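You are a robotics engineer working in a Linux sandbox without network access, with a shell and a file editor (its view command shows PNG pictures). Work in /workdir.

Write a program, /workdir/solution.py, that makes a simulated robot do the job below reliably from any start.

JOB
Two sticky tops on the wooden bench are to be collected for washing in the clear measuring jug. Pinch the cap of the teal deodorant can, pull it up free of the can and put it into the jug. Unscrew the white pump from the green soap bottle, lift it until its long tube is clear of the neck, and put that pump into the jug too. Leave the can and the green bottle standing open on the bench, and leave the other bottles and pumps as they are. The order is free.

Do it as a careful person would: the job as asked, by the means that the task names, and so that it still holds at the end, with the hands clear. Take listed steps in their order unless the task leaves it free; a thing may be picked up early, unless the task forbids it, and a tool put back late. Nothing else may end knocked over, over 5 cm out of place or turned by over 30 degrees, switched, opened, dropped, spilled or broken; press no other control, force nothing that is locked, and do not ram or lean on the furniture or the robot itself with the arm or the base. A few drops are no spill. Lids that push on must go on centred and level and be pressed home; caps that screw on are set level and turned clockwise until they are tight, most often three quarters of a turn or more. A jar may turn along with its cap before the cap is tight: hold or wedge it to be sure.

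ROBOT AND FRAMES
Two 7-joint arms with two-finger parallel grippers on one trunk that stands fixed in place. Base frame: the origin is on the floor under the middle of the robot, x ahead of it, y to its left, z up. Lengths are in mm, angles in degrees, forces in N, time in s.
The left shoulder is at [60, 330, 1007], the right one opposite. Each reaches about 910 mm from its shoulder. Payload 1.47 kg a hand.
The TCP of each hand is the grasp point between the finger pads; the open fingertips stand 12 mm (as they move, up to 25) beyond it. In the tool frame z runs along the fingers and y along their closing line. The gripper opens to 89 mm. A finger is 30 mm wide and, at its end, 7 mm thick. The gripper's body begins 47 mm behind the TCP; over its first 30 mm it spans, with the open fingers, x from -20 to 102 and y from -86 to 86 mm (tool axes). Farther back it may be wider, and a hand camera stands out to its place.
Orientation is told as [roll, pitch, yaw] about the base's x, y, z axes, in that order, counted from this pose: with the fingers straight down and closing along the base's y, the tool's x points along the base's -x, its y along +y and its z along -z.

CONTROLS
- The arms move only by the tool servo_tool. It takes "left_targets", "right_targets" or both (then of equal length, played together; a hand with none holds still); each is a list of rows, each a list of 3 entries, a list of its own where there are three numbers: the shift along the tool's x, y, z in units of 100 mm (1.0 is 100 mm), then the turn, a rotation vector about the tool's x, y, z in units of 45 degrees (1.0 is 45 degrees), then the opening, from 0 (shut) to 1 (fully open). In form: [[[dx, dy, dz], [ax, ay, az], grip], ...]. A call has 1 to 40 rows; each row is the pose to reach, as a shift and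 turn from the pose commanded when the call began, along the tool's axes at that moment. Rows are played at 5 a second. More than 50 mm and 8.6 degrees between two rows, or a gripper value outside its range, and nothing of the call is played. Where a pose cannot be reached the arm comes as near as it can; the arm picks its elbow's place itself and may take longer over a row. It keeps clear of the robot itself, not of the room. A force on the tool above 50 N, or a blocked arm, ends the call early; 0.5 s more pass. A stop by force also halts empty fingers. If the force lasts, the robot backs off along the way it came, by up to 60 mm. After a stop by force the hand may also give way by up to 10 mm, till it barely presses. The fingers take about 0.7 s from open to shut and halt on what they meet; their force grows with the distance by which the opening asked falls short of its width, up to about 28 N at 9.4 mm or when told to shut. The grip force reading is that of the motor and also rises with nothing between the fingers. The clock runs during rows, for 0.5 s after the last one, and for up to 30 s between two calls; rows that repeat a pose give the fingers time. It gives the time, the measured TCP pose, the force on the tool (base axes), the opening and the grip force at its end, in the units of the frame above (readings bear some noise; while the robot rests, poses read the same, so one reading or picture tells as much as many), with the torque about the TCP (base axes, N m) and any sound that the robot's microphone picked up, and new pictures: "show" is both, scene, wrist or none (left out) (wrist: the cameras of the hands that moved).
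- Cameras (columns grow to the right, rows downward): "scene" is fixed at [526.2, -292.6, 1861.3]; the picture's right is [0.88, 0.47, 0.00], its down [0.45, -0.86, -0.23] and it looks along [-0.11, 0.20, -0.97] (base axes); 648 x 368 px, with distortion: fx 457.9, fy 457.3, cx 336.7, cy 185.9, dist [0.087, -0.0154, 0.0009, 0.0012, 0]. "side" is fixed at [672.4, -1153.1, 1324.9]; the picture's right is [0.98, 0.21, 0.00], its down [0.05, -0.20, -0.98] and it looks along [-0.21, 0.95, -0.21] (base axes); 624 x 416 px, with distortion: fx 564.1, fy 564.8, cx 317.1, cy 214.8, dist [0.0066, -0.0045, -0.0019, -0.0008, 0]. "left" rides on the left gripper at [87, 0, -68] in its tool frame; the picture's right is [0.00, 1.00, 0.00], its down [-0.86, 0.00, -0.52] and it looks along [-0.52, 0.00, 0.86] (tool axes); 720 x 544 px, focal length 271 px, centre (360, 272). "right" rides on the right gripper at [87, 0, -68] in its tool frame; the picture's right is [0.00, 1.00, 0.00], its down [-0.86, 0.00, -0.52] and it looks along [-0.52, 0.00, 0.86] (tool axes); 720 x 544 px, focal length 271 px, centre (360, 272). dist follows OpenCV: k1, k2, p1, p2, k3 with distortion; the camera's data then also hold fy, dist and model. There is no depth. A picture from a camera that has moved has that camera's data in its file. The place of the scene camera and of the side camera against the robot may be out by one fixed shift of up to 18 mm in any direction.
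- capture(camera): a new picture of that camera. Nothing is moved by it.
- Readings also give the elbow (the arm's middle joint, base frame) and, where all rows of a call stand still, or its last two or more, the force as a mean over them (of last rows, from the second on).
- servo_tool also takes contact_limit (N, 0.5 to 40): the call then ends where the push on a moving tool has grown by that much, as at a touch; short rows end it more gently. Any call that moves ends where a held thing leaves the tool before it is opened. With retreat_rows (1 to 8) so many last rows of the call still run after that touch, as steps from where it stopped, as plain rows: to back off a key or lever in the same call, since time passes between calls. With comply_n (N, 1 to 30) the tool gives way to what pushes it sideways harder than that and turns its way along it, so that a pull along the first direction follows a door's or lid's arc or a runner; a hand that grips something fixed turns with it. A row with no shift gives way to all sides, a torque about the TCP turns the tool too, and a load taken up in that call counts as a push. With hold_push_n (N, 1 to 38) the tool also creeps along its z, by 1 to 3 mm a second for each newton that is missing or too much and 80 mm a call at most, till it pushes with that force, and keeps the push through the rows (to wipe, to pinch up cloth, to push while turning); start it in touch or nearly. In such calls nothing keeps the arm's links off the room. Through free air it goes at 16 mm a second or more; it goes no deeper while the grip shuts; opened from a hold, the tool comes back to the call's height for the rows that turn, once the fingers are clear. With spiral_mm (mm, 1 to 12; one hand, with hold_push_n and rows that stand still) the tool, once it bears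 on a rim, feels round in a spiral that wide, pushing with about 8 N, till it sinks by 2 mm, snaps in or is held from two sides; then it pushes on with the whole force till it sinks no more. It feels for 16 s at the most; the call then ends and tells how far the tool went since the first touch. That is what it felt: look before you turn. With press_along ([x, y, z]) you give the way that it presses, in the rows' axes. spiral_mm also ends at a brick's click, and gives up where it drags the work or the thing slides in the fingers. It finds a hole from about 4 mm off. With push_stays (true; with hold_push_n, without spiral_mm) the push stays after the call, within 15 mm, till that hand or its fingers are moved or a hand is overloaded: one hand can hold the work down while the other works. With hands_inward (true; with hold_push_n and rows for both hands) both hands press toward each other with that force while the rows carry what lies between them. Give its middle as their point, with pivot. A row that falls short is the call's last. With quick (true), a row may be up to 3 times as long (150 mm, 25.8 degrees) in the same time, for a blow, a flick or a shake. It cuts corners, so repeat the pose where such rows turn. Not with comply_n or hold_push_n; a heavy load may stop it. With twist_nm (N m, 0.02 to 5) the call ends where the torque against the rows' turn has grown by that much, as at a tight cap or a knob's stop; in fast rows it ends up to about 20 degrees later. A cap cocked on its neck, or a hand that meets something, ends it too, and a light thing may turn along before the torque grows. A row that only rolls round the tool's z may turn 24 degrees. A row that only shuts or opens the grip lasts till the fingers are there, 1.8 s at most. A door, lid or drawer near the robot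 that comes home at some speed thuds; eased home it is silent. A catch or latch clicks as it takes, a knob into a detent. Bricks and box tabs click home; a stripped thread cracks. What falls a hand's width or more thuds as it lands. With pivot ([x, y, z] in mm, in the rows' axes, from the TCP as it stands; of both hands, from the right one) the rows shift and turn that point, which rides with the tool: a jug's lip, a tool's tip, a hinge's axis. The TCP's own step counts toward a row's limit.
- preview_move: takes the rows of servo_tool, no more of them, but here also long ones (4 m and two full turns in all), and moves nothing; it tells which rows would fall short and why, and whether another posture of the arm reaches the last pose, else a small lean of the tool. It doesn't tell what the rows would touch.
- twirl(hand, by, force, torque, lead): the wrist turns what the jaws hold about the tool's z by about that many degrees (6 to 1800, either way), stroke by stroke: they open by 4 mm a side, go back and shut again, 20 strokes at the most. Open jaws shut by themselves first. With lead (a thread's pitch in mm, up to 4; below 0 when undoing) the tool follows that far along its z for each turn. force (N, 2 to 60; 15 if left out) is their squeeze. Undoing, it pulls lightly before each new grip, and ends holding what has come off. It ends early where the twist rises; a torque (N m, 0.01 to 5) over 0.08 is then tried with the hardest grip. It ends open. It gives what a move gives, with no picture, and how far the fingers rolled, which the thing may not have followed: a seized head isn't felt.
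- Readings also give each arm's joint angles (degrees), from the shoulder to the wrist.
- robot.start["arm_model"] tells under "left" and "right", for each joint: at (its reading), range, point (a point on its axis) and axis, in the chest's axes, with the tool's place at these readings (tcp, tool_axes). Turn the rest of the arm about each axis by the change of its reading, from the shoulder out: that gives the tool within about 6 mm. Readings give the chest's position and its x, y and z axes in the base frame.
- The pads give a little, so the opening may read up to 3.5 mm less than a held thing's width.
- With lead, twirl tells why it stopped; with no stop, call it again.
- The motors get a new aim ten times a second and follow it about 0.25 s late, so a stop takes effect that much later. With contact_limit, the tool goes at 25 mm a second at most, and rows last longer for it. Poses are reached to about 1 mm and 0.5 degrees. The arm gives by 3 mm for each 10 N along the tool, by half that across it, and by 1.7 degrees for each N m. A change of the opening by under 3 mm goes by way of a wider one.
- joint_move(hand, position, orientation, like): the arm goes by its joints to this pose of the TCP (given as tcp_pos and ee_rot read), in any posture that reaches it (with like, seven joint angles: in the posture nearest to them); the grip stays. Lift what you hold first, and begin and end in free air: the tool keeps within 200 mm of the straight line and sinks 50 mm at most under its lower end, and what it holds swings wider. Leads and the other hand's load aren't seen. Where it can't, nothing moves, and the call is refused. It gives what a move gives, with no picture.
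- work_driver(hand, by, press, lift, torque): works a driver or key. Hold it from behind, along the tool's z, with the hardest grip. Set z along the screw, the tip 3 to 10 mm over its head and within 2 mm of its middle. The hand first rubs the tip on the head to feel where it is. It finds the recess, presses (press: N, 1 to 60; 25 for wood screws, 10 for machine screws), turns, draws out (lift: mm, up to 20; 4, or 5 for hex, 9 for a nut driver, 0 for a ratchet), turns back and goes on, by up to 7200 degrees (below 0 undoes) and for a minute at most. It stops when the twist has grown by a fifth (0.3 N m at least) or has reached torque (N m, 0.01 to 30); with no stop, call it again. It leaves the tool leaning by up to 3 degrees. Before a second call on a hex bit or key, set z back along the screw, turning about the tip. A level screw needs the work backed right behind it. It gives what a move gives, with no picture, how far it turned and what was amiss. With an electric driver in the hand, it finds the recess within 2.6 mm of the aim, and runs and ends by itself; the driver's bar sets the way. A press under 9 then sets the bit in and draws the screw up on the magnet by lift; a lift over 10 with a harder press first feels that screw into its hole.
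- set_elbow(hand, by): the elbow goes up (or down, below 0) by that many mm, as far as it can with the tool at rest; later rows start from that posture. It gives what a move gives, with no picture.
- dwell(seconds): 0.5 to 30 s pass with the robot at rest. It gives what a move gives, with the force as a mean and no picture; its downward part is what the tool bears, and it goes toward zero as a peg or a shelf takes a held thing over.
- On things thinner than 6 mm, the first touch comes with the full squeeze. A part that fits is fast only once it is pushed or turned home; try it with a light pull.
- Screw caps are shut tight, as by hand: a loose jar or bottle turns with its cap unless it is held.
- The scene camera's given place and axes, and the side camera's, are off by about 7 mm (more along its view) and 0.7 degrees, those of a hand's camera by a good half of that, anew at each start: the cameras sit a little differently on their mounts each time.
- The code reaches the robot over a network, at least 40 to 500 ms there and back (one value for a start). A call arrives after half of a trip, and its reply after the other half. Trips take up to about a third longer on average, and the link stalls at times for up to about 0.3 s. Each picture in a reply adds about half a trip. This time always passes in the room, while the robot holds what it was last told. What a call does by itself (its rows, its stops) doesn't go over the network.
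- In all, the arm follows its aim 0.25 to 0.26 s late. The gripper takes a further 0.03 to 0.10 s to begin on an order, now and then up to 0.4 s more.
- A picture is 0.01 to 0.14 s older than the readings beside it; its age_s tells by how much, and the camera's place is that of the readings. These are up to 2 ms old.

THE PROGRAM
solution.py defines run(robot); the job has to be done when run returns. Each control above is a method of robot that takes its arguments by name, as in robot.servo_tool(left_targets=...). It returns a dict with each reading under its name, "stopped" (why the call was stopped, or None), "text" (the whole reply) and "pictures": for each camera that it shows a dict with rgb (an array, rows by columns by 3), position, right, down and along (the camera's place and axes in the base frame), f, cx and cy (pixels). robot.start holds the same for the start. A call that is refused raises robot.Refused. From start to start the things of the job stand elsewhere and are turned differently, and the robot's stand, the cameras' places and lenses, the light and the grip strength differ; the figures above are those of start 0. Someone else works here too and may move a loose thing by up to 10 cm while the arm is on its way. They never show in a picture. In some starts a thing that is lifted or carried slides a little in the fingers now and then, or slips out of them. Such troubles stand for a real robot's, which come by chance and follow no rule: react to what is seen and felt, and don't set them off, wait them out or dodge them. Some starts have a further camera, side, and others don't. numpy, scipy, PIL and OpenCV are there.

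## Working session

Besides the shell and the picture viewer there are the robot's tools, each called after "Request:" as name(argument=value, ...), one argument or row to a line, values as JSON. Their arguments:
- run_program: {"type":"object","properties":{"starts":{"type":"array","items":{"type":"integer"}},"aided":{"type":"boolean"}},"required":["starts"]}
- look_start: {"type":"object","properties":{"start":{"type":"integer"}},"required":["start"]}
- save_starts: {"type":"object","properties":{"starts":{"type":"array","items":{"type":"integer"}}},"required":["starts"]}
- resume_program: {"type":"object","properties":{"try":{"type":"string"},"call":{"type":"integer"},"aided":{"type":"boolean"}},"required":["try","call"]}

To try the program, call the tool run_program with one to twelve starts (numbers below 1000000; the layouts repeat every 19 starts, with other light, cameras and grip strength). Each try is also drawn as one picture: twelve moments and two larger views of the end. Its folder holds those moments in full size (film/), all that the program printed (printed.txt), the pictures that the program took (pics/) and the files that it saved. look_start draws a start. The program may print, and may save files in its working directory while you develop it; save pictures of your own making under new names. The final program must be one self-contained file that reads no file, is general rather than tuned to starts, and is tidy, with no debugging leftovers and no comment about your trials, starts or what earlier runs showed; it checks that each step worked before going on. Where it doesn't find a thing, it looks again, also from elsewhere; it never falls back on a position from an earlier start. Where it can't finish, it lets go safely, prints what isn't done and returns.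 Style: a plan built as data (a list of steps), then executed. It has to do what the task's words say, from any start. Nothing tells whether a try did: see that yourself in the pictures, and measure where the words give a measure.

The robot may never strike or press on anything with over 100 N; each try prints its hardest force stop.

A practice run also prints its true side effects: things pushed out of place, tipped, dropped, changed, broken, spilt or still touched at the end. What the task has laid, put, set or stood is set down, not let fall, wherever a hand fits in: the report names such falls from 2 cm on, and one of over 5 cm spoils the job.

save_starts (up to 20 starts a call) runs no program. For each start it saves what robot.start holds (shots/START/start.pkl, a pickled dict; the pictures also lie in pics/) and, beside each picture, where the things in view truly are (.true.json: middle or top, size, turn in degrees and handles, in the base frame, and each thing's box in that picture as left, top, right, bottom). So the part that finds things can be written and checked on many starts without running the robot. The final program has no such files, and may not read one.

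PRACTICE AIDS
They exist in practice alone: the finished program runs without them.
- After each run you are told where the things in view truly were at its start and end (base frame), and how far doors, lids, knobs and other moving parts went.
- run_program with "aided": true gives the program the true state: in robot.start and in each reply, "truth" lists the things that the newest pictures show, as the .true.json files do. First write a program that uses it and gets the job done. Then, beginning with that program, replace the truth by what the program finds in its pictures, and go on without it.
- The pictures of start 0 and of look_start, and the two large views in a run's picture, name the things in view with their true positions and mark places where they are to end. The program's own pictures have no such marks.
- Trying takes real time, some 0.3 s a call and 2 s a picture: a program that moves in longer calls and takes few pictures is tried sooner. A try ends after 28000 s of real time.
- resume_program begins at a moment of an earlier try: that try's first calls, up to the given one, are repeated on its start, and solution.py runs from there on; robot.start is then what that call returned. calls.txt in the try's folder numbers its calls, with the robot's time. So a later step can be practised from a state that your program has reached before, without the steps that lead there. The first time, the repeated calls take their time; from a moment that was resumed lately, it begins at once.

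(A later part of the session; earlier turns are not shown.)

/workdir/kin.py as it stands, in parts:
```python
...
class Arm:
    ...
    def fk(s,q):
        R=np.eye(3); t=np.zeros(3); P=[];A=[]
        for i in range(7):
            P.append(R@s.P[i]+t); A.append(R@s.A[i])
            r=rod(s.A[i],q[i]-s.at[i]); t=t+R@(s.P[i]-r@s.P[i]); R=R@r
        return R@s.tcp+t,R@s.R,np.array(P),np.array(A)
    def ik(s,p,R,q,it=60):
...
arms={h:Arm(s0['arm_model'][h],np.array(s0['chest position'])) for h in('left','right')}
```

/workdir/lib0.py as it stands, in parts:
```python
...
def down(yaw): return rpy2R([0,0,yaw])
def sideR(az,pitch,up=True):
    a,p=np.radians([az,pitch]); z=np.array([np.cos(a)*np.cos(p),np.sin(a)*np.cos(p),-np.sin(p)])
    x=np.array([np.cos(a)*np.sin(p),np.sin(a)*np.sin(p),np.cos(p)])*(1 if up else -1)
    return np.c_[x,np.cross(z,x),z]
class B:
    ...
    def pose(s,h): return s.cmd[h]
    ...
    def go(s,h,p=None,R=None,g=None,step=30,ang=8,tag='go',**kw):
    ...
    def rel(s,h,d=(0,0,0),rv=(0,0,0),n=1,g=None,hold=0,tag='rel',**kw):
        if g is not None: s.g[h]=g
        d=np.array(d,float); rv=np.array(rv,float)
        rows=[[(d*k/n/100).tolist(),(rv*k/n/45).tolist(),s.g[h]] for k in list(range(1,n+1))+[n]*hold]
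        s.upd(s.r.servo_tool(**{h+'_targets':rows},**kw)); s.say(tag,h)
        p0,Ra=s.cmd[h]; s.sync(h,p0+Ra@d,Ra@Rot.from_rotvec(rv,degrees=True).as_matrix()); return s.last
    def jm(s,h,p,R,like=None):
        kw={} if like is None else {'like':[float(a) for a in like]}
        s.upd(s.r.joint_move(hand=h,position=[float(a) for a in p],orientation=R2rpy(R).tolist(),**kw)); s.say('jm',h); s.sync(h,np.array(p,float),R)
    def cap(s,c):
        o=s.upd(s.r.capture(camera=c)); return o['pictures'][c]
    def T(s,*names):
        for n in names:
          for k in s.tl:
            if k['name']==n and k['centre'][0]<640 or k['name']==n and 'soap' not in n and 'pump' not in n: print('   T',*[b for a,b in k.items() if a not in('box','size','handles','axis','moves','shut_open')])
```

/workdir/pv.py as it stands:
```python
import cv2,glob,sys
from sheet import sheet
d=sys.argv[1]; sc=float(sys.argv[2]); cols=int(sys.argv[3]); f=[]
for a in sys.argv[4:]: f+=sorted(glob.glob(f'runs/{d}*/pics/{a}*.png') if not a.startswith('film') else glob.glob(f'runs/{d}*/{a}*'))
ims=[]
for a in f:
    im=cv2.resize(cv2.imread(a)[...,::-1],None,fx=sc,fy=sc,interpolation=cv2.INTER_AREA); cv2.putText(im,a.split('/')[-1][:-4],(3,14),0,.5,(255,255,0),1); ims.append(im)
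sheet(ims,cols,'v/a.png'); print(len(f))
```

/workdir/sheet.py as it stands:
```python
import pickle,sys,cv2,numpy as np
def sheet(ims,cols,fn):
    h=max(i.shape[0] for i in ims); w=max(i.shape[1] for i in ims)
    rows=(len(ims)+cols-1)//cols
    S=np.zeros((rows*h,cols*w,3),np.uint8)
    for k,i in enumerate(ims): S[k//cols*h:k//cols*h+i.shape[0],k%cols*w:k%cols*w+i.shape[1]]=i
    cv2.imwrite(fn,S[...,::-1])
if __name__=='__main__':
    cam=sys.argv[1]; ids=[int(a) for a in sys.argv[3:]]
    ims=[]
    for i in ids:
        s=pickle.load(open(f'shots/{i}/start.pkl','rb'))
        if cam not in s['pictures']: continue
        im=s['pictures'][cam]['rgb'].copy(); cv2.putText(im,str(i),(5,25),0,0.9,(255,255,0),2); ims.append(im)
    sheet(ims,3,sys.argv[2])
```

Request:
run_program(
  starts=[0],
  aided=true,
)

```text
start 0: the program ran to its end; ended at 99 s after 64 calls; force stops 0; side effects: none; picture: runs/004_start0/film.png
truly, at the start (base frame, mm): deodorant can middle [655.0, -259.0, 927.0], turned 15.0 degrees; lid middle [655.0, -259.0, 994.0], turned 15.0 degrees; measuring jug middle [412.0, -52.0, 922.0], turned 72.0 degrees; soap bottle middle [500.0, 130.0, 906.0], turned 90.0 degrees; soap pump middle [500.0, 130.0, 915.0], turned 90.0 degrees; soap pump head middle [500.0, 137.0, 990.0], slid to -0.0 (shut 0.0, open 12.0)
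truly, at the end (base frame, mm): deodorant can middle [655.0, -259.0, 927.0], turned 15.0 degrees; lid middle [655.0, -259.0, 994.0], turned 15.0 degrees; measuring jug middle [412.0, -52.0, 922.0], turned 73.0 degrees; soap bottle middle [499.0, 130.0, 906.0], turned 90.0 degrees; soap pump middle [404.0, -61.0, 895.0], turned 94.0 degrees; soap pump head middle [394.0, -105.0, 955.0], slid to -0.0 (shut 0.0, open 12.0); soap bottle middle [670.0, 30.0, 906.0], turned -90.0 degrees; pump sleeve middle [665.0, -139.0, 866.0], turned to 0.0 degrees (shut 0.0, open 360.0); soap pump head middle [660.0, -160.0, 864.0], slid to -0.0 (shut 0.0, open 12.0); soap pump middle [692.0, -91.0, 866.0], turned -30.0 degrees
truly, parts that move: soap pump head slides from 0 (shut) to 12 (open) mm: -0 at the start, -0 to -0 on the way, -0 at the end; cleaning cupboard drawer slides from 0 (shut) to 575 (open) mm: 0 at the start, 0 to 0 on the way, 0 at the end; pump sleeve turns from 0 (shut) to 360 (open) degrees: 0 at the start, 0 to 0.4 on the way, 0 at the end; pump sleeve turns from 0 (shut) to 360 (open) degrees: 0 at the start, 0 to 0 on the way, 0 at the end; pump sleeve turns from 0 (shut) to 360 (open) degrees: 0 at the start, 0 to 0 on the way, 0 at the end; pump sleeve turns from 0 (shut) to 360 (open) degrees: 0 at the start, 0 to 0 on the way, 0 at the end
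.0, 906.0] 90.0 0 [850.0, 962.0]
rel l p 500.3,131.2,1104.9 r -0,0,-90 F -0.2,-0.6,0.3 M -0.02,0.01,-0.02 w 31.2 28.1 q 24,2,1,92,-0,86,114 | 0,-0,-0 0.01,0.00,0.00 56.7 
   T soap pump [500.0, 131.0, 1044.0] -90.0 0 [986.0, 1102.0]
   T soap bottle [499.0, 130.0, 906.0] 90.0 0 [850.0, 962.0]
rel l p 499.8,129.2,1144.0 r -0,0,-90 F 0.0,-0.5,-0.2 M 0.01,-0.03,0.00 w 31.2 27.7 q 24,3,1,84,-0,93,114 | -0,0,0 0.01,-0.02,-0.02 56.7 
rel r p 487.7,132.0,903.9 r 0,80,170 F 0.1,-0.4,-0.1 M 0.00,0.00,0.03 w 88.9 0.1 q 53,36,18,105,-100,82,138 | -0,0,1 -0.01,-0.01,0.02 31.2 
rel r p 418.1,144.5,918.0 r 0,80,170 F 1.4,0.0,0.2 M 0.00,0.00,0.00 w 88.9 0.0 q 58,34,21,108,-94,88,139 | 1,1,-1 -0.02,0.02,-0.04 31.2 
go r p 417.4,143.6,1088.2 r 0,80,170 F 0.0,0.2,0.5 M -0.01,0.03,0.02 w 88.9 0.1 q 56,17,23,105,-88,87,120 | -0,1,-0 -0.04,0.00,-0.03 31.2 
jm r p 349.5,-300.3,1199.6 r 0,-0,30 F 0.6,-0.5,0.1 M 0.02,0.00,0.02 w 88.9 0.0 q 81,-47,-35,103,-28,115,-167 | -0,-0,-0 -0.03,0.02,0.02 31.2 
go l p 407.8,-66.8,1135.2 r -0,0,90 F 0.1,-0.9,0.3 M 0.02,0.01,-0.01 w 31.2 27.4 q 36,13,15,74,-3,94,-39 | 0,0,0 0.02,0.03,-0.01 88.9 
go l p 405.9,-65.3,1010.6 r -0,0,90 F 0.3,-1.0,0.3 M 0.04,0.03,0.00 w 31.2 28.2 q 35,10,15,99,-3,72,-39 | -0,-0,0 0.03,-0.01,0.02 88.9 
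go l p 406.1,-65.7,972.5 r -0,0,90 F -0.5,-0.4,0.5 M 0.01,0.04,-0.03 w 31.2 27.6 q 35,11,15,103,-3,66,-39 | -1,0,0 -0.01,-0.01,-0.01 88.9 STOP stopped in row 2 (left hand): the force on the tool changed by as much as was asked; the commanded pose now lies on the row's line, as far along as the tool got
      ["stopped in row 2 (left hand): the force on the tool changed by as much as was asked; the commanded pose now lies on the row's line, as far along as the tool got"]
   T soap pump [406.0, -65.0, 912.0] 91.0 0 [854.0, 970.0]
   T soap bottle [499.0, 130.0, 906.0] 90.0 0 [850.0, 961.0]
rel l p 406.2,-65.8,972.6 r -0,0,90 F -0.1,-0.7,-0.7 M 0.00,0.00,0.01 w 44.4 0.0 q 35,11,15,103,-3,66,-39 | -0,-1,-0 -0.02,0.03,-0.01 88.9 
   T soap pump [404.0, -61.0, 895.0] 94.0 42 [839.0, 950.0]
   T soap bottle [499.0, 130.0, 906.0] 90.0 0 [850.0, 961.0]
   T measuring jug [412.0, -52.0, 922.0] 73.0 0 [850.0, 995.0]
rel l p 406.3,-66.2,1091.4 r -0,0,90 F 0.3,-0.2,-0.5 M 0.00,0.01,-0.04 w 44.4 0.1 q 35,10,16,84,-3,86,-39 | 1,1,1 0.01,0.00,0.02 88.9 
   T soap pump [404.0, -61.0, 895.0] 94.0 42 [839.0, 950.0]
   T soap bottle [499.0, 130.0, 906.0] 90.0 0 [850.0, 961.0]
   T measuring jug [412.0, -52.0, 922.0] 73.0 0 [850.0, 995.0]
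```

```bash
cd /workdir; grep -E "^pull|soap pump|^go|^jm" runs/004_start0/printed.txt | cut -c1-150 | head -42; ls runs/004_start0/pics | grep png | tr '\n' ' '; python3 pv.py 004 0.8 3 '05[5-9]' '06' '07'
```

```text
go l p 530.6,190.7,1199.6 r 0,0,90 F 0.5,-0.1,0.2 M 0.00,0.01,0.00 w 88.7 0.1 q 23,10,-8,66,2,104,-74 | 0,-1,-0 0.00,0.03,0.00 88.9 
jm r p 419.6,144.2,1086.9 r 1,80,171 F 0.1,0.1,0.1 M 0.02,0.01,-0.04 w 88.9 0.1 q 57,17,22,105,-88,86,120 | 2,1,0 0.01,0.00,-0.06 88.7 
go r p 419.1,145.2,916.7 r -0,80,170 F -0.7,-0.1,-0.3 M 0.01,0.04,0.00 w 88.9 0.0 q 59,34,20,107,-94,88,139 | -1,-1,-0 0.00,0.00,0.00 88.7 
go r p 487.7,131.3,904.0 r 0,80,170 F -0.2,0.2,0.4 M -0.02,-0.03,-0.02 w 88.9 0.0 q 53,36,18,105,-100,82,139 | 0,-1,0 -0.02,0.01,-0.03 88.7 
go l p 500.8,129.5,1040.1 r 0,0,90 F -0.2,0.3,0.6 M -0.01,-0.02,-0.02 w 54.7 0.0 q 27,1,-3,104,0,75,-66 | -0,-0,-0 -0.03,0.00,-0.01 56.7 
go l p 499.7,128.5,975.0 r 0,0,90 F 1.1,-0.3,0.7 M -0.02,-0.01,-0.02 w 54.7 0.0 q 27,2,-2,113,0,65,-66 | 0,1,1 0.00,-0.04,0.03 56.7 
pull l p 500.0,130.5,977.8 r -0,0,180 F 2.9,0.0,-3.8 M 0.07,-0.09,0.02 w 31.3 28.1 q 27,2,-3,113,-0,65,24 | -2,0,4 -0.02,-0.12,-0.03 56.7 
   T soap pump [499.0, 131.0, 918.0] -180.0 0 [860.0, 976.0]
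pull l p 500.0,131.0,978.7 r 0,0,-90 F 0.4,3.1,-4.1 M 0.12,-0.03,0.04 w 31.3 27.3 q 28,2,-3,112,-0,66,114 | 0,-2,3 0.09,-0.02,-0.07 56.7 
   T soap pump [500.0, 130.0, 919.0] -90.0 0 [861.0, 977.0]
go l p 499.7,131.2,976.9 r 0,-0,90 F 0.7,0.4,-0.4 M -0.02,0.05,0.00 w 54.9 0.0 q 24,2,0,113,0,65,-66 | 0,0,-0 -0.01,-0.01,-0.01 56.7 
pull l p 498.8,130.4,980.0 r -0,-0,180 F -0.5,-0.4,-4.6 M 0.02,-0.04,0.02 w 31.1 27.2 q 25,2,-0,112,-0,66,24 | 3,0,4 0.02,0.04,-0.01 56.7 
   T soap pump [500.0, 130.0, 920.0] 0.0 0 [862.0, 978.0]
pull l p 499.9,129.9,980.6 r -0,0,-90 F 0.3,-2.2,-3.8 M 0.00,0.00,0.00 w 31.1 28.0 q 26,2,-1,112,0,66,114 | -0,2,3 -0.12,-0.02,-0.02 56.7 
   T soap pump [500.0, 131.0, 921.0] 90.0 0 [863.0, 979.0]
go l p 500.0,129.7,979.2 r 0,-0,90 F 0.1,0.5,-0.1 M 0.01,-0.01,0.00 w 55.2 0.1 q 23,2,2,112,-0,66,-65 | -1,0,-0 -0.01,0.00,0.02 56.7 
pull l p 499.7,130.5,982.2 r -0,-0,-180 F 1.1,-0.6,-3.3 M 0.00,-0.02,-0.02 w 31.2 27.8 q 23,2,1,112,-0,66,24 | -0,-0,3 -0.10,0.00,-0.01 56.7 
   T soap pump [499.0, 131.0, 921.0] -179.0 0 [863.0, 979.0]
pull l p 500.1,130.0,983.2 r -0,0,-90 F 0.1,-0.1,0.5 M 0.01,-0.04,0.01 w 31.2 27.8 q 24,2,0,112,-0,66,114 | 1,1,-0 0.05,0.01,0.01 56.7 
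   T soap pump [500.0, 130.0, 922.0] -90.0 0 [864.0, 980.0]
   T soap pump [500.0, 130.0, 963.0] -90.0 0 [905.0, 1021.0]
   T soap pump [499.0, 131.0, 1003.0] -90.0 0 [945.0, 1061.0]
   T soap pump [500.0, 131.0, 1044.0] -90.0 0 [986.0, 1102.0]
go r p 417.4,143.6,1088.2 r 0,80,170 F 0.0,0.2,0.5 M -0.01,0.03,0.02 w 88.9 0.1 q 56,17,23,105,-88,87,120 | -0,1,-0 -0.04,0.00,-0.03 31.2 
jm r p 349.5,-300.3,1199.6 r 0,-0,30 F 0.6,-0.5,0.1 M 0.02,0.00,0.02 w 88.9 0.0 q 81,-47,-35,103,-28,115,-167 | -0,-0,-0 -0.03,0.02,0.02 31.2 
go l p 407.8,-66.8,1135.2 r -0,0,90 F 0.1,-0.9,0.3 M 0.02,0.01,-0.01 w 31.2 27.4 q 36,13,15,74,-3,94,-39 | 0,0,0 0.02,0.03,-0.01 88.9 
go l p 405.9,-65.3,1010.6 r -0,0,90 F 0.3,-1.0,0.3 M 0.04,0.03,0.00 w 31.2 28.2 q 35,10,15,99,-3,72,-39 | -0,-0,0 0.03,-0.01,0.02 88.9 
go l p 406.1,-65.7,972.5 r -0,0,90 F -0.5,-0.4,0.5 M 0.01,0.04,-0.03 w 31.2 27.6 q 35,11,15,103,-3,66,-39 | -1,0,0 -0.01,-0.01,-0.01 88.9 STOP stopped
   T soap pump [406.0, -65.0, 912.0] 91.0 0 [854.0, 970.0]
   T soap pump [404.0, -61.0, 895.0] 94.0 42 [839.0, 950.0]
   T soap pump [404.0, -61.0, 895.0] 94.0 42 [839.0, 950.0]
000_left.png 000_right.png 000_scene.png 000_side.png 014_right.png 019_right.png 030_right.png 035_right.png 046_right.png 051_right.png 054_right.png 056_right.png 058_right.png 069_left.png 070_side.png 072_left.png 074_left.png 076_side.png 078_left.png 080_left.png 8
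```

View /workdir/v/a.png

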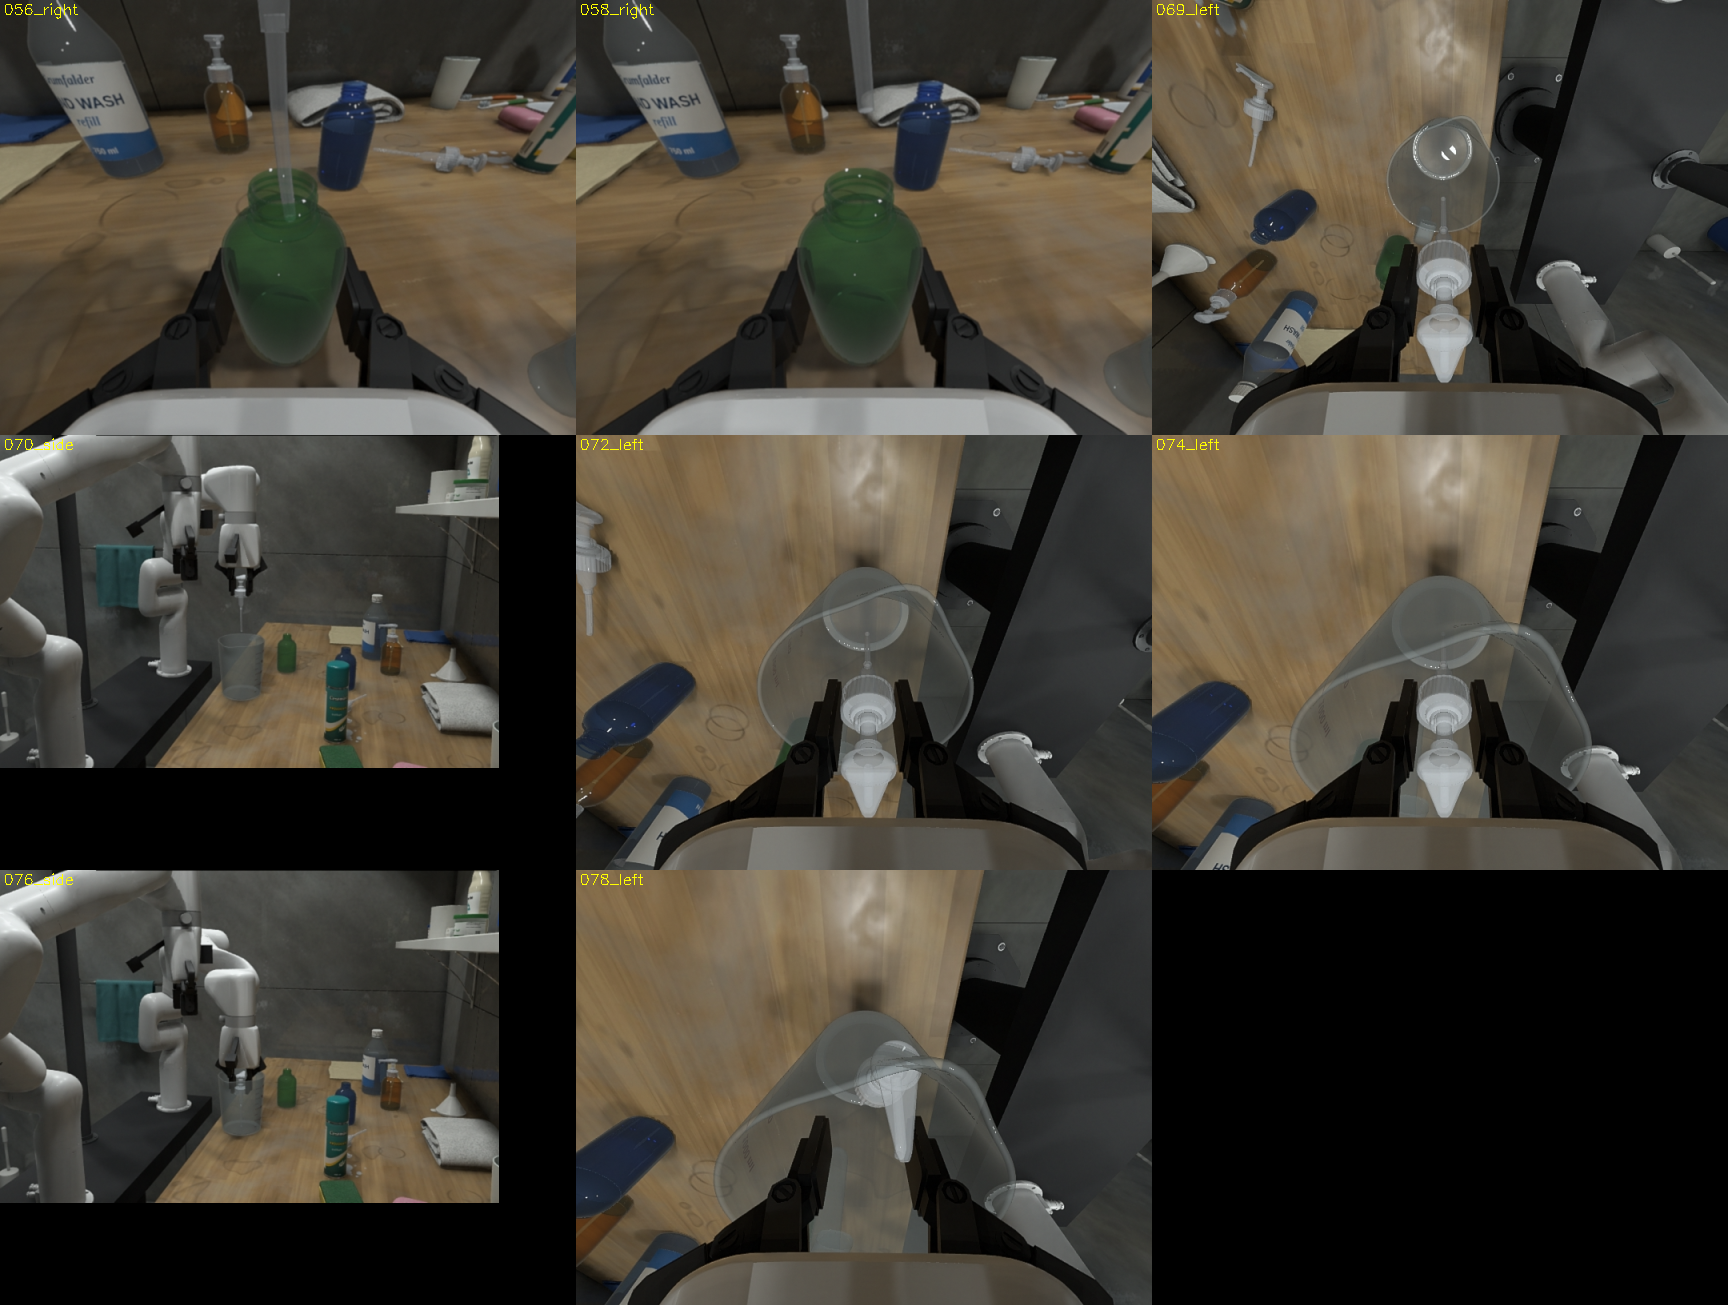

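```bash
cd /workdir; python3 - <<'E'
from kin import *
np.set_printoptions(precision=0,suppress=True,linewidth=200)
rng=np.random.default_rng(0)
def show(h,p,R,tag):
    a=arms[h]; sols=[]
    for k in range(25):
        q=a.ik(np.array(p,float),R,rng.uniform(a.lo,a.hi)*.6 if k else a.at)
        if q is not None: sols.append(q)
    print(h,p,tag,len(sols))
    sols.sort(key=lambda q:np.abs(q-a.at)[:6].sum())
    for q in sols[:2]:
        p,_,P,A=a.fk(q); print('    ',np.degrees(q),'elbow',P[3],'wrist',P[5],'fl',P[6])
for az in (45,90): show('right',[655,-259,925],sideR(az,10),az)
for az in (60,90): show('right',[355,-203,925],sideR(az,10),az)
for p in (60,50,40): show('left',[648,-252,1012],sideR(-45,p),p)
show('left',[408,-66,960],sideR(-45,90),p)
E
cat > exp.py <<'E'
def run(robot):
    b=B(robot)
    c=np.array(b.truth['lid']['centre']); J=b.truth['measuring jug']; a=np.radians(J['yaw']); jug=np.array(J['centre'][:2])-15*np.array([np.cos(a),np.sin(a)])
    N=('lid','deodorant can')
    R=sideR(85,10); z=R[:,2]; g=np.array([c[0],c[1],925])-12*z
    b.jm('right',g-70*z+[0,0,170],R,like=[-35,40,0,80,110,90,-140])
    b.go('right',g-70*z,R); b.cap('right')
    b.go('right',g,R,contact_limit=6)
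    b.rel('right',g=0,hold=2); b.cap('right')
    L=sideR(-45,45); z=L[:,2]; g=np.array([c[0],c[1],1004])-12*z
    b.go('left',[350,30,1200],down(90))
    b.jm('left',g+[-30,30,110],L,like=[45,50,0,30,0,130,0]); b.cap('left')
    b.go('left',g+[0,0,50],L,g=.8); b.cap('left')
    b.go('left',g,L,contact_limit=6); b.cap('left'); b.cap('side')
    b.rel('left',g=0,hold=2); b.cap('left')
    for k in range(1,9):
        b.go('left',g+[0,0,3*k],L)
    b.cap('right'); b.T(*N)
    b.go('left',g+[0,0,70],L); b.cap('right'); b.cap('left'); b.T(*N)
    b.rel('right',g=1); b.rel('right',d=[0,0,-70],n=3)
    b.go('right',b.pose('right')[0]+[0,0,170])
    b.go('left',[jug[0],jug[1],1100],sideR(-45,90)); b.cap('left'); b.cap('side')
    b.go('left',[jug[0],jug[1],1000]); b.cap('left')
    b.go('left',[jug[0],jug[1],930],contact_limit=3); b.cap('left'); b.cap('side'); b.T(*N)
    b.rel('left',d=[0,0,-6])
    b.rel('left',g=.62,hold=3); b.cap('left'); b.T(*N,'measuring jug')
    b.rel('left',d=[0,0,-120],n=6); b.cap('left'); b.T(*N,'measuring jug')
E
cat lib0.py exp.py > solution.py
```

```text
right [655, -259, 925] 45 14
     [  22.   22.  -33.  126.  120.   71. -144.] elbow [ 212. -301. 1261.] wrist [ 459. -391. 1028.] fl [ 551. -363.  951.]
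     [  37.   28.  -50.  127.  124.   78. -140.] elbow [ 218. -261. 1249.] wrist [ 456. -389. 1025.] fl [ 551. -363.  951.]
right [655, -259, 925] 90 8
     [   8.   53.  -39.   82.   94.  116. -133.] elbow [ 321. -325. 1150.] wrist [ 600. -493. 1019.] fl [ 655. -407.  951.]
     [116. -88. -97.  88.  -5.  65. -93.] elbow [ 237. -569. 1012.] wrist [ 579. -501.  972.] fl [ 655. -407.  951.]
right [355, -203, 925] 60 11
     [ -10.  -26.  -10.  176.   92.   72. -151.] elbow [ -21. -325. 1293.] wrist [ 207. -385. 1033.] fl [ 281. -331.  951.]
     [  37.  -48.  -60.  177.   77.   39. -147.] elbow [ -72. -487. 1223.] wrist [ 203. -383. 1031.] fl [ 281. -331.  951.]
right [355, -203, 925] 90 13
     [  44.   -1.  -66.  152.   66.   91. -154.] elbow [ 106. -352. 1300.] wrist [ 321. -434. 1035.] fl [ 355. -351.  951.]
     [  19.   -0.  -41.  152.   66.   91. -154.] elbow [ 107. -350. 1300.] wrist [ 321. -434. 1035.] fl [ 355. -351.  951.]
left [648, -252, 1012] 60 0
left [648, -252, 1012] 50 17
     [43. 50.  3. 52. -3. 37.  1.] elbow [ 247.  150. 1153.] wrist [ 495.  -98. 1152.] fl [ 580. -184. 1127.]
     [43. 50.  2. 52. -2. 37.  1.] elbow [ 247.  150. 1153.] wrist [ 495.  -98. 1152.] fl [ 580. -184. 1127.]
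left [648, -252, 1012] 40 11
     [40. 45.  6. 68. -9. 17.  5.] elbow [ 243.  167. 1176.] wrist [ 485.  -79. 1113.] fl [ 567. -171. 1108.]
     [49. 45. -7. 68. 11. 17. -7.] elbow [ 224.  148. 1176.] wrist [ 473.  -91. 1113.] fl [ 567. -171. 1108.]
left [408, -66, 960] 40 12
     [ 39.  11.  11. 104.  -2.  65.   5.] elbow [ 138.  254. 1284.] wrist [ 360.   -7. 1207.] fl [ 408.  -66. 1110.]
     [ 32.  12.  18. 104.  -4.  65.   6.] elbow [ 143.  258. 1284.] wrist [ 361.   -6. 1207.] fl [ 408.  -66. 1110.]
```

```bash
cd /workdir; sed -i 's/like=\[45,50,0,30,0,130,0\]/like=[43,40,3,52,-3,37,1]/; s/like=\[-35,40,0,80,110,90,-140\]/like=[8,40,-39,82,94,116,-133]/' exp.py; cat lib0.py exp.py > solution.py
```

```text
(no output)
```

Request:
run_program(
  starts=[0],
  aided=true,
)

```text
start 0: the program ran to its end; ended at 51 s after 44 calls; force stops 0; side effects: none; picture: runs/005_start0/film.png
truly, at the start (base frame, mm): deodorant can middle [655.0, -259.0, 927.0], turned 15.0 degrees; lid middle [655.0, -259.0, 994.0], turned 15.0 degrees; measuring jug middle [412.0, -52.0, 922.0], turned 72.0 degrees; soap bottle middle [500.0, 130.0, 906.0], turned 90.0 degrees; soap pump middle [500.0, 130.0, 915.0], turned 90.0 degrees; soap pump head middle [500.0, 137.0, 990.0], slid to -0.0 (shut 0.0, open 12.0)
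truly, at the end (base frame, mm): deodorant can middle [655.0, -261.0, 927.0], turned 10.0 degrees; lid middle [419.0, -70.0, 878.0], turned 48.0 degrees; measuring jug middle [412.0, -52.0, 922.0], turned 73.0 degrees; soap bottle middle [500.0, 130.0, 906.0], turned 90.0 degrees; soap pump middle [500.0, 130.0, 915.0], turned 90.0 degrees; soap pump head middle [500.0, 137.0, 990.0], slid to -0.0 (shut 0.0, open 12.0); pump sleeve middle [500.0, 130.0, 970.0], turned to -0.0 degrees (shut 0.0, open 360.0); sponge middle [670.0, -390.0, 866.0]; bar of soap middle [800.0, -400.0, 865.0], turned 165.0 degrees; soap pump head middle [660.0, -160.0, 864.0], slid to -0.0 (shut 0.0, open 12.0); soap pump middle [692.0, -91.0, 866.0], turned -30.0 degrees; soap bottle middle [670.0, 30.0, 906.0], turned -90.0 degrees; tooth mug middle [960.0, -350.0, 900.0], turned 90.0 degrees; body wash bottle middle [920.0, -370.0, 1418.0], turned -99.0 degrees; mouthwash bottle middle [960.0, -250.0, 1436.0], turned -85.0 degrees
truly, parts that move: soap pump head slides from 0 (shut) to 12 (open) mm: -0 at the start, -0 to -0 on the way, -0 at the end; top drawer chest drawer slides from 0 (shut) to 575 (open) mm: 0 at the start, 0 to 0 on the way, 0 at the end; pump sleeve turns from 0 (shut) to 360 (open) degrees: -0 at the start, -0 to -0 on the way, -0 at the end
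7,48,13,58,-14,31,6 | 1,0,-2 -0.06,0.02,0.03 47.6 
   T lid [654.0, -258.0, 1018.0] 15.0 1 [997.0, 1040.0]
   T deodorant can [655.0, -260.0, 937.0] 15.0 0 [860.0, 1015.0]
go l p 649.7,-251.7,1081.7 r 0,45,135 F 0.4,-0.4,-0.5 M 0.06,0.01,0.01 w 47.9 27.5 q 38,48,14,50,-13,38,5 | 0,-0,-1 -0.03,-0.01,0.00 47.6 
   T lid [655.0, -257.0, 1064.0] 15.0 1 [1042.0, 1085.0]
   T deodorant can [655.0, -260.0, 937.0] 15.0 0 [860.0, 1015.0]
rel r p 653.8,-271.5,926.2 r -0,80,-95 F -1.3,-0.6,-0.8 M 0.01,0.01,-0.01 w 88.9 0.1 q 3,47,-31,88,90,108,-134 | 0,0,-0 -0.02,0.02,-0.02 47.9 
rel r p 648.1,-338.1,940.8 r -0,80,-95 F -0.3,-0.3,0.7 M -0.04,0.02,0.02 w 88.9 0.1 q -4,49,-31,82,87,114,-133 | -0,0,-0 0.01,-0.02,-0.02 47.9 
go r p 646.7,-339.0,1109.7 r -1,80,-96 F 0.3,-0.1,-0.6 M 0.01,-0.02,-0.01 w 88.9 0.0 q -5,36,-32,76,88,117,-115 | -1,0,1 -0.02,-0.02,-0.03 47.9 
go l p 408.0,-64.3,1098.4 r -0,0,135 F -0.2,-0.3,-0.4 M 0.00,0.04,0.00 w 47.9 27.6 q 33,11,18,83,-3,87,6 | 0,-0,-1 0.01,0.02,-0.02 88.9 
go l p 407.6,-65.7,1002.0 r -0,0,135 F -0.2,0.1,0.0 M -0.01,0.00,0.02 w 47.9 27.4 q 33,10,18,100,-3,71,6 | -0,-0,1 0.00,0.00,-0.01 88.9 
go l p 406.4,-65.1,959.5 r 0,0,135 F 0.2,1.3,0.1 M -0.03,0.02,0.00 w 47.9 27.3 q 33,11,18,105,-4,64,7 | 0,1,-0 0.02,0.00,-0.02 88.9 STOP stopped in row 3 (left hand): the force on the tool changed by as much as was asked; the commanded pose now lies on the row's line, as far along as the tool got
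      ["stopped in row 3 (left hand): the force on the tool changed by as much as was asked; the commanded pose now lies on the row's line, as far along as the tool got"]
   T lid [401.0, -60.0, 942.0] 23.0 44 [904.0, 980.0]
   T deodorant can [655.0, -261.0, 927.0] 10.0 0 [850.0, 1004.0]
rel l p 406.7,-65.9,964.9 r 0,0,135 F 0.7,-0.5,-0.1 M 0.00,0.03,0.00 w 47.9 27.4 q 33,11,18,104,-4,65,7 | -0,-0,-0 -0.03,-0.02,-0.01 88.9 
rel l p 406.8,-66.0,965.2 r 0,0,135 F -0.6,-0.7,0.3 M -0.04,0.01,-0.03 w 55.6 0.0 q 33,11,18,104,-4,65,7 | 0,-0,0 0.00,-0.03,0.00 88.9 
   T lid [419.0, -70.0, 878.0] 48.0 90 [844.0, 912.0]
   T deodorant can [655.0, -261.0, 927.0] 10.0 0 [850.0, 1004.0]
   T measuring jug [412.0, -52.0, 922.0] 73.0 0 [850.0, 995.0]
rel l p 406.4,-65.6,1085.7 r 0,0,135 F 1.0,0.2,0.3 M -0.01,0.06,-0.02 w 55.6 0.1 q 33,10,18,86,-3,84,6 | -0,-0,0 0.01,0.01,0.01 88.9 
   T lid [419.0, -70.0, 878.0] 48.0 90 [844.0, 912.0]
   T deodorant can [655.0, -261.0, 927.0] 10.0 0 [850.0, 1004.0]
   T measuring jug [412.0, -52.0, 922.0] 73.0 0 [850.0, 995.0]
```

```bash
cd /workdir; head -20 runs/005_start0/printed.txt | cut -c1-150; ls runs/005_start0/pics | grep png | tr '\n' ' '; python3 pv.py 005 0.7 4 '01[1-9]' '0[2-5]'
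```

```text
jm r p 647.7,-339.5,1108.9 r -0,80,-95 F -0.5,0.6,-0.5 M 0.04,-0.03,-0.01 w 88.9 0.0 q -4,37,-34,76,89,118,-115 | 0,-0,0 -0.04,-0.02,0.04 88.7 
go r p 648.2,-340.1,939.1 r 1,80,-94 F 0.2,0.0,-0.6 M -0.02,0.00,0.01 w 88.9 0.1 q -4,50,-32,82,87,114,-133 | 1,1,0 0.00,-0.01,-0.06 88.7 
go r p 653.7,-271.1,926.3 r 0,80,-95 F 0.3,0.2,-0.1 M 0.00,-0.01,-0.01 w 88.9 0.0 q 2,46,-29,88,89,107,-135 | -0,0,-0 -0.01,-0.01,-0.03 88.7 
rel r p 653.7,-271.0,926.4 r -0,80,-95 F -0.6,-0.8,-0.5 M 0.01,0.01,-0.02 w 47.8 28.2 q 2,46,-29,88,89,107,-134 | -0,0,-1 0.00,-0.02,0.01 88.7 
go l p 349.8,30.2,1200.1 r 0,-0,90 F -0.2,-0.2,-0.1 M 0.04,-0.02,0.00 w 88.7 0.1 q 31,-6,13,85,2,102,-45 | -0,-1,1 0.01,-0.02,-0.03 47.8 
jm l p 619.3,-222.7,1123.2 r 0,45,135 F 0.1,-0.4,0.8 M -0.03,0.03,0.02 w 88.7 0.2 q 35,35,15,64,-12,37,6 | -0,-0,0 0.00,-0.03,0.02 47.8 
go l p 650.1,-253.7,1062.3 r 0,45,135 F -0.6,-0.2,-0.9 M 0.00,-0.02,-0.03 w 70.8 0.0 q 38,48,14,52,-14,36,5 | -1,0,0 0.01,0.04,0.00 47.8 
go l p 649.6,-254.2,1011.9 r 0,45,135 F 0.7,0.7,-0.5 M 0.00,0.04,0.00 w 70.8 0.1 q 37,49,13,60,-15,28,7 | -0,0,-0 -0.01,0.01,0.00 47.8 
rel l p 649.7,-254.0,1012.0 r 0,45,135 F -0.4,-0.2,0.2 M 0.05,-0.03,0.01 w 47.9 27.9 q 37,49,13,60,-15,28,7 | 0,0,0 -0.03,0.01,-0.02 47.8 
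go l p 649.5,-254.0,1012.8 r 0,45,135 F 1.5,0.4,-3.8 M 0.02,-0.07,0.03 w 47.9 27.9 q 37,48,12,59,-15,28,7 | -2,0,2 0.06,-0.05,0.00 47.8 
go l p 649.4,-253.5,1014.6 r -0,45,135 F 1.5,-0.4,-6.7 M 0.07,-0.09,0.06 w 47.9 27.2 q 37,48,12,59,-15,29,7 | -2,-1,6 0.01,0.02,-0.01 47.8 
go l p 649.2,-254.0,1021.4 r 0,45,135 F 0.2,-2.0,2.6 M -0.09,-0.05,0.00 w 47.9 27.8 q 37,48,13,59,-14,29,7 | -1,1,-4 -0.04,-0.02,0.04 47.8 
go l p 649.3,-253.6,1022.8 r 0,45,135 F 2.3,-0.4,1.6 M -0.12,-0.10,0.03 w 47.9 27.2 q 37,48,13,59,-14,29,7 | -2,2,-1 -0.03,-0.06,0.00 47.8 
go l p 649.2,-253.3,1023.7 r 0,45,135 F 1.4,-2.7,-2.3 M -0.16,-0.14,0.07 w 47.9 27.9 q 37,48,13,59,-14,29,7 | -2,3,0 -0.06,-0.01,0.00 47.8 
go l p 649.9,-253.7,1025.0 r 0,45,135 F 1.3,-2.8,-5.5 M -0.11,-0.19,0.06 w 47.9 27.3 q 37,48,13,58,-14,30,6 | -1,2,5 -0.03,-0.01,-0.03 47.8 
go l p 649.0,-253.2,1033.0 r 0,45,135 F 0.5,-0.6,-0.2 M -0.04,-0.01,-0.01 w 47.9 28.0 q 37,48,13,58,-14,30,6 | -1,-0,-1 -0.01,0.00,-0.03 47.6 
      ['heard: pop']
go l p 649.3,-253.0,1036.1 r 0,45,135 F 0.1,0.0,0.7 M 0.00,0.00,-0.02 w 47.9 27.4 q 37,48,13,58,-14,31,6 | 1,0,-2 -0.06,0.02,0.03 47.6 
   T lid [654.0, -258.0, 1018.0] 15.0 1 [997.0, 1040.0]
   T deodorant can [655.0, -260.0, 937.0] 15.0 0 [860.0, 1015.0]
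000_left.png 000_right.png 000_scene.png 000_side.png 003_right.png 007_right.png 011_left.png 013_left.png 016_left.png 017_side.png 019_left.png 029_right.png 032_right.png 033_left.png 039_left.png 040_side.png 042_left.png 045_left.png 046_side.png 049_left.png 052_left.png 15
```

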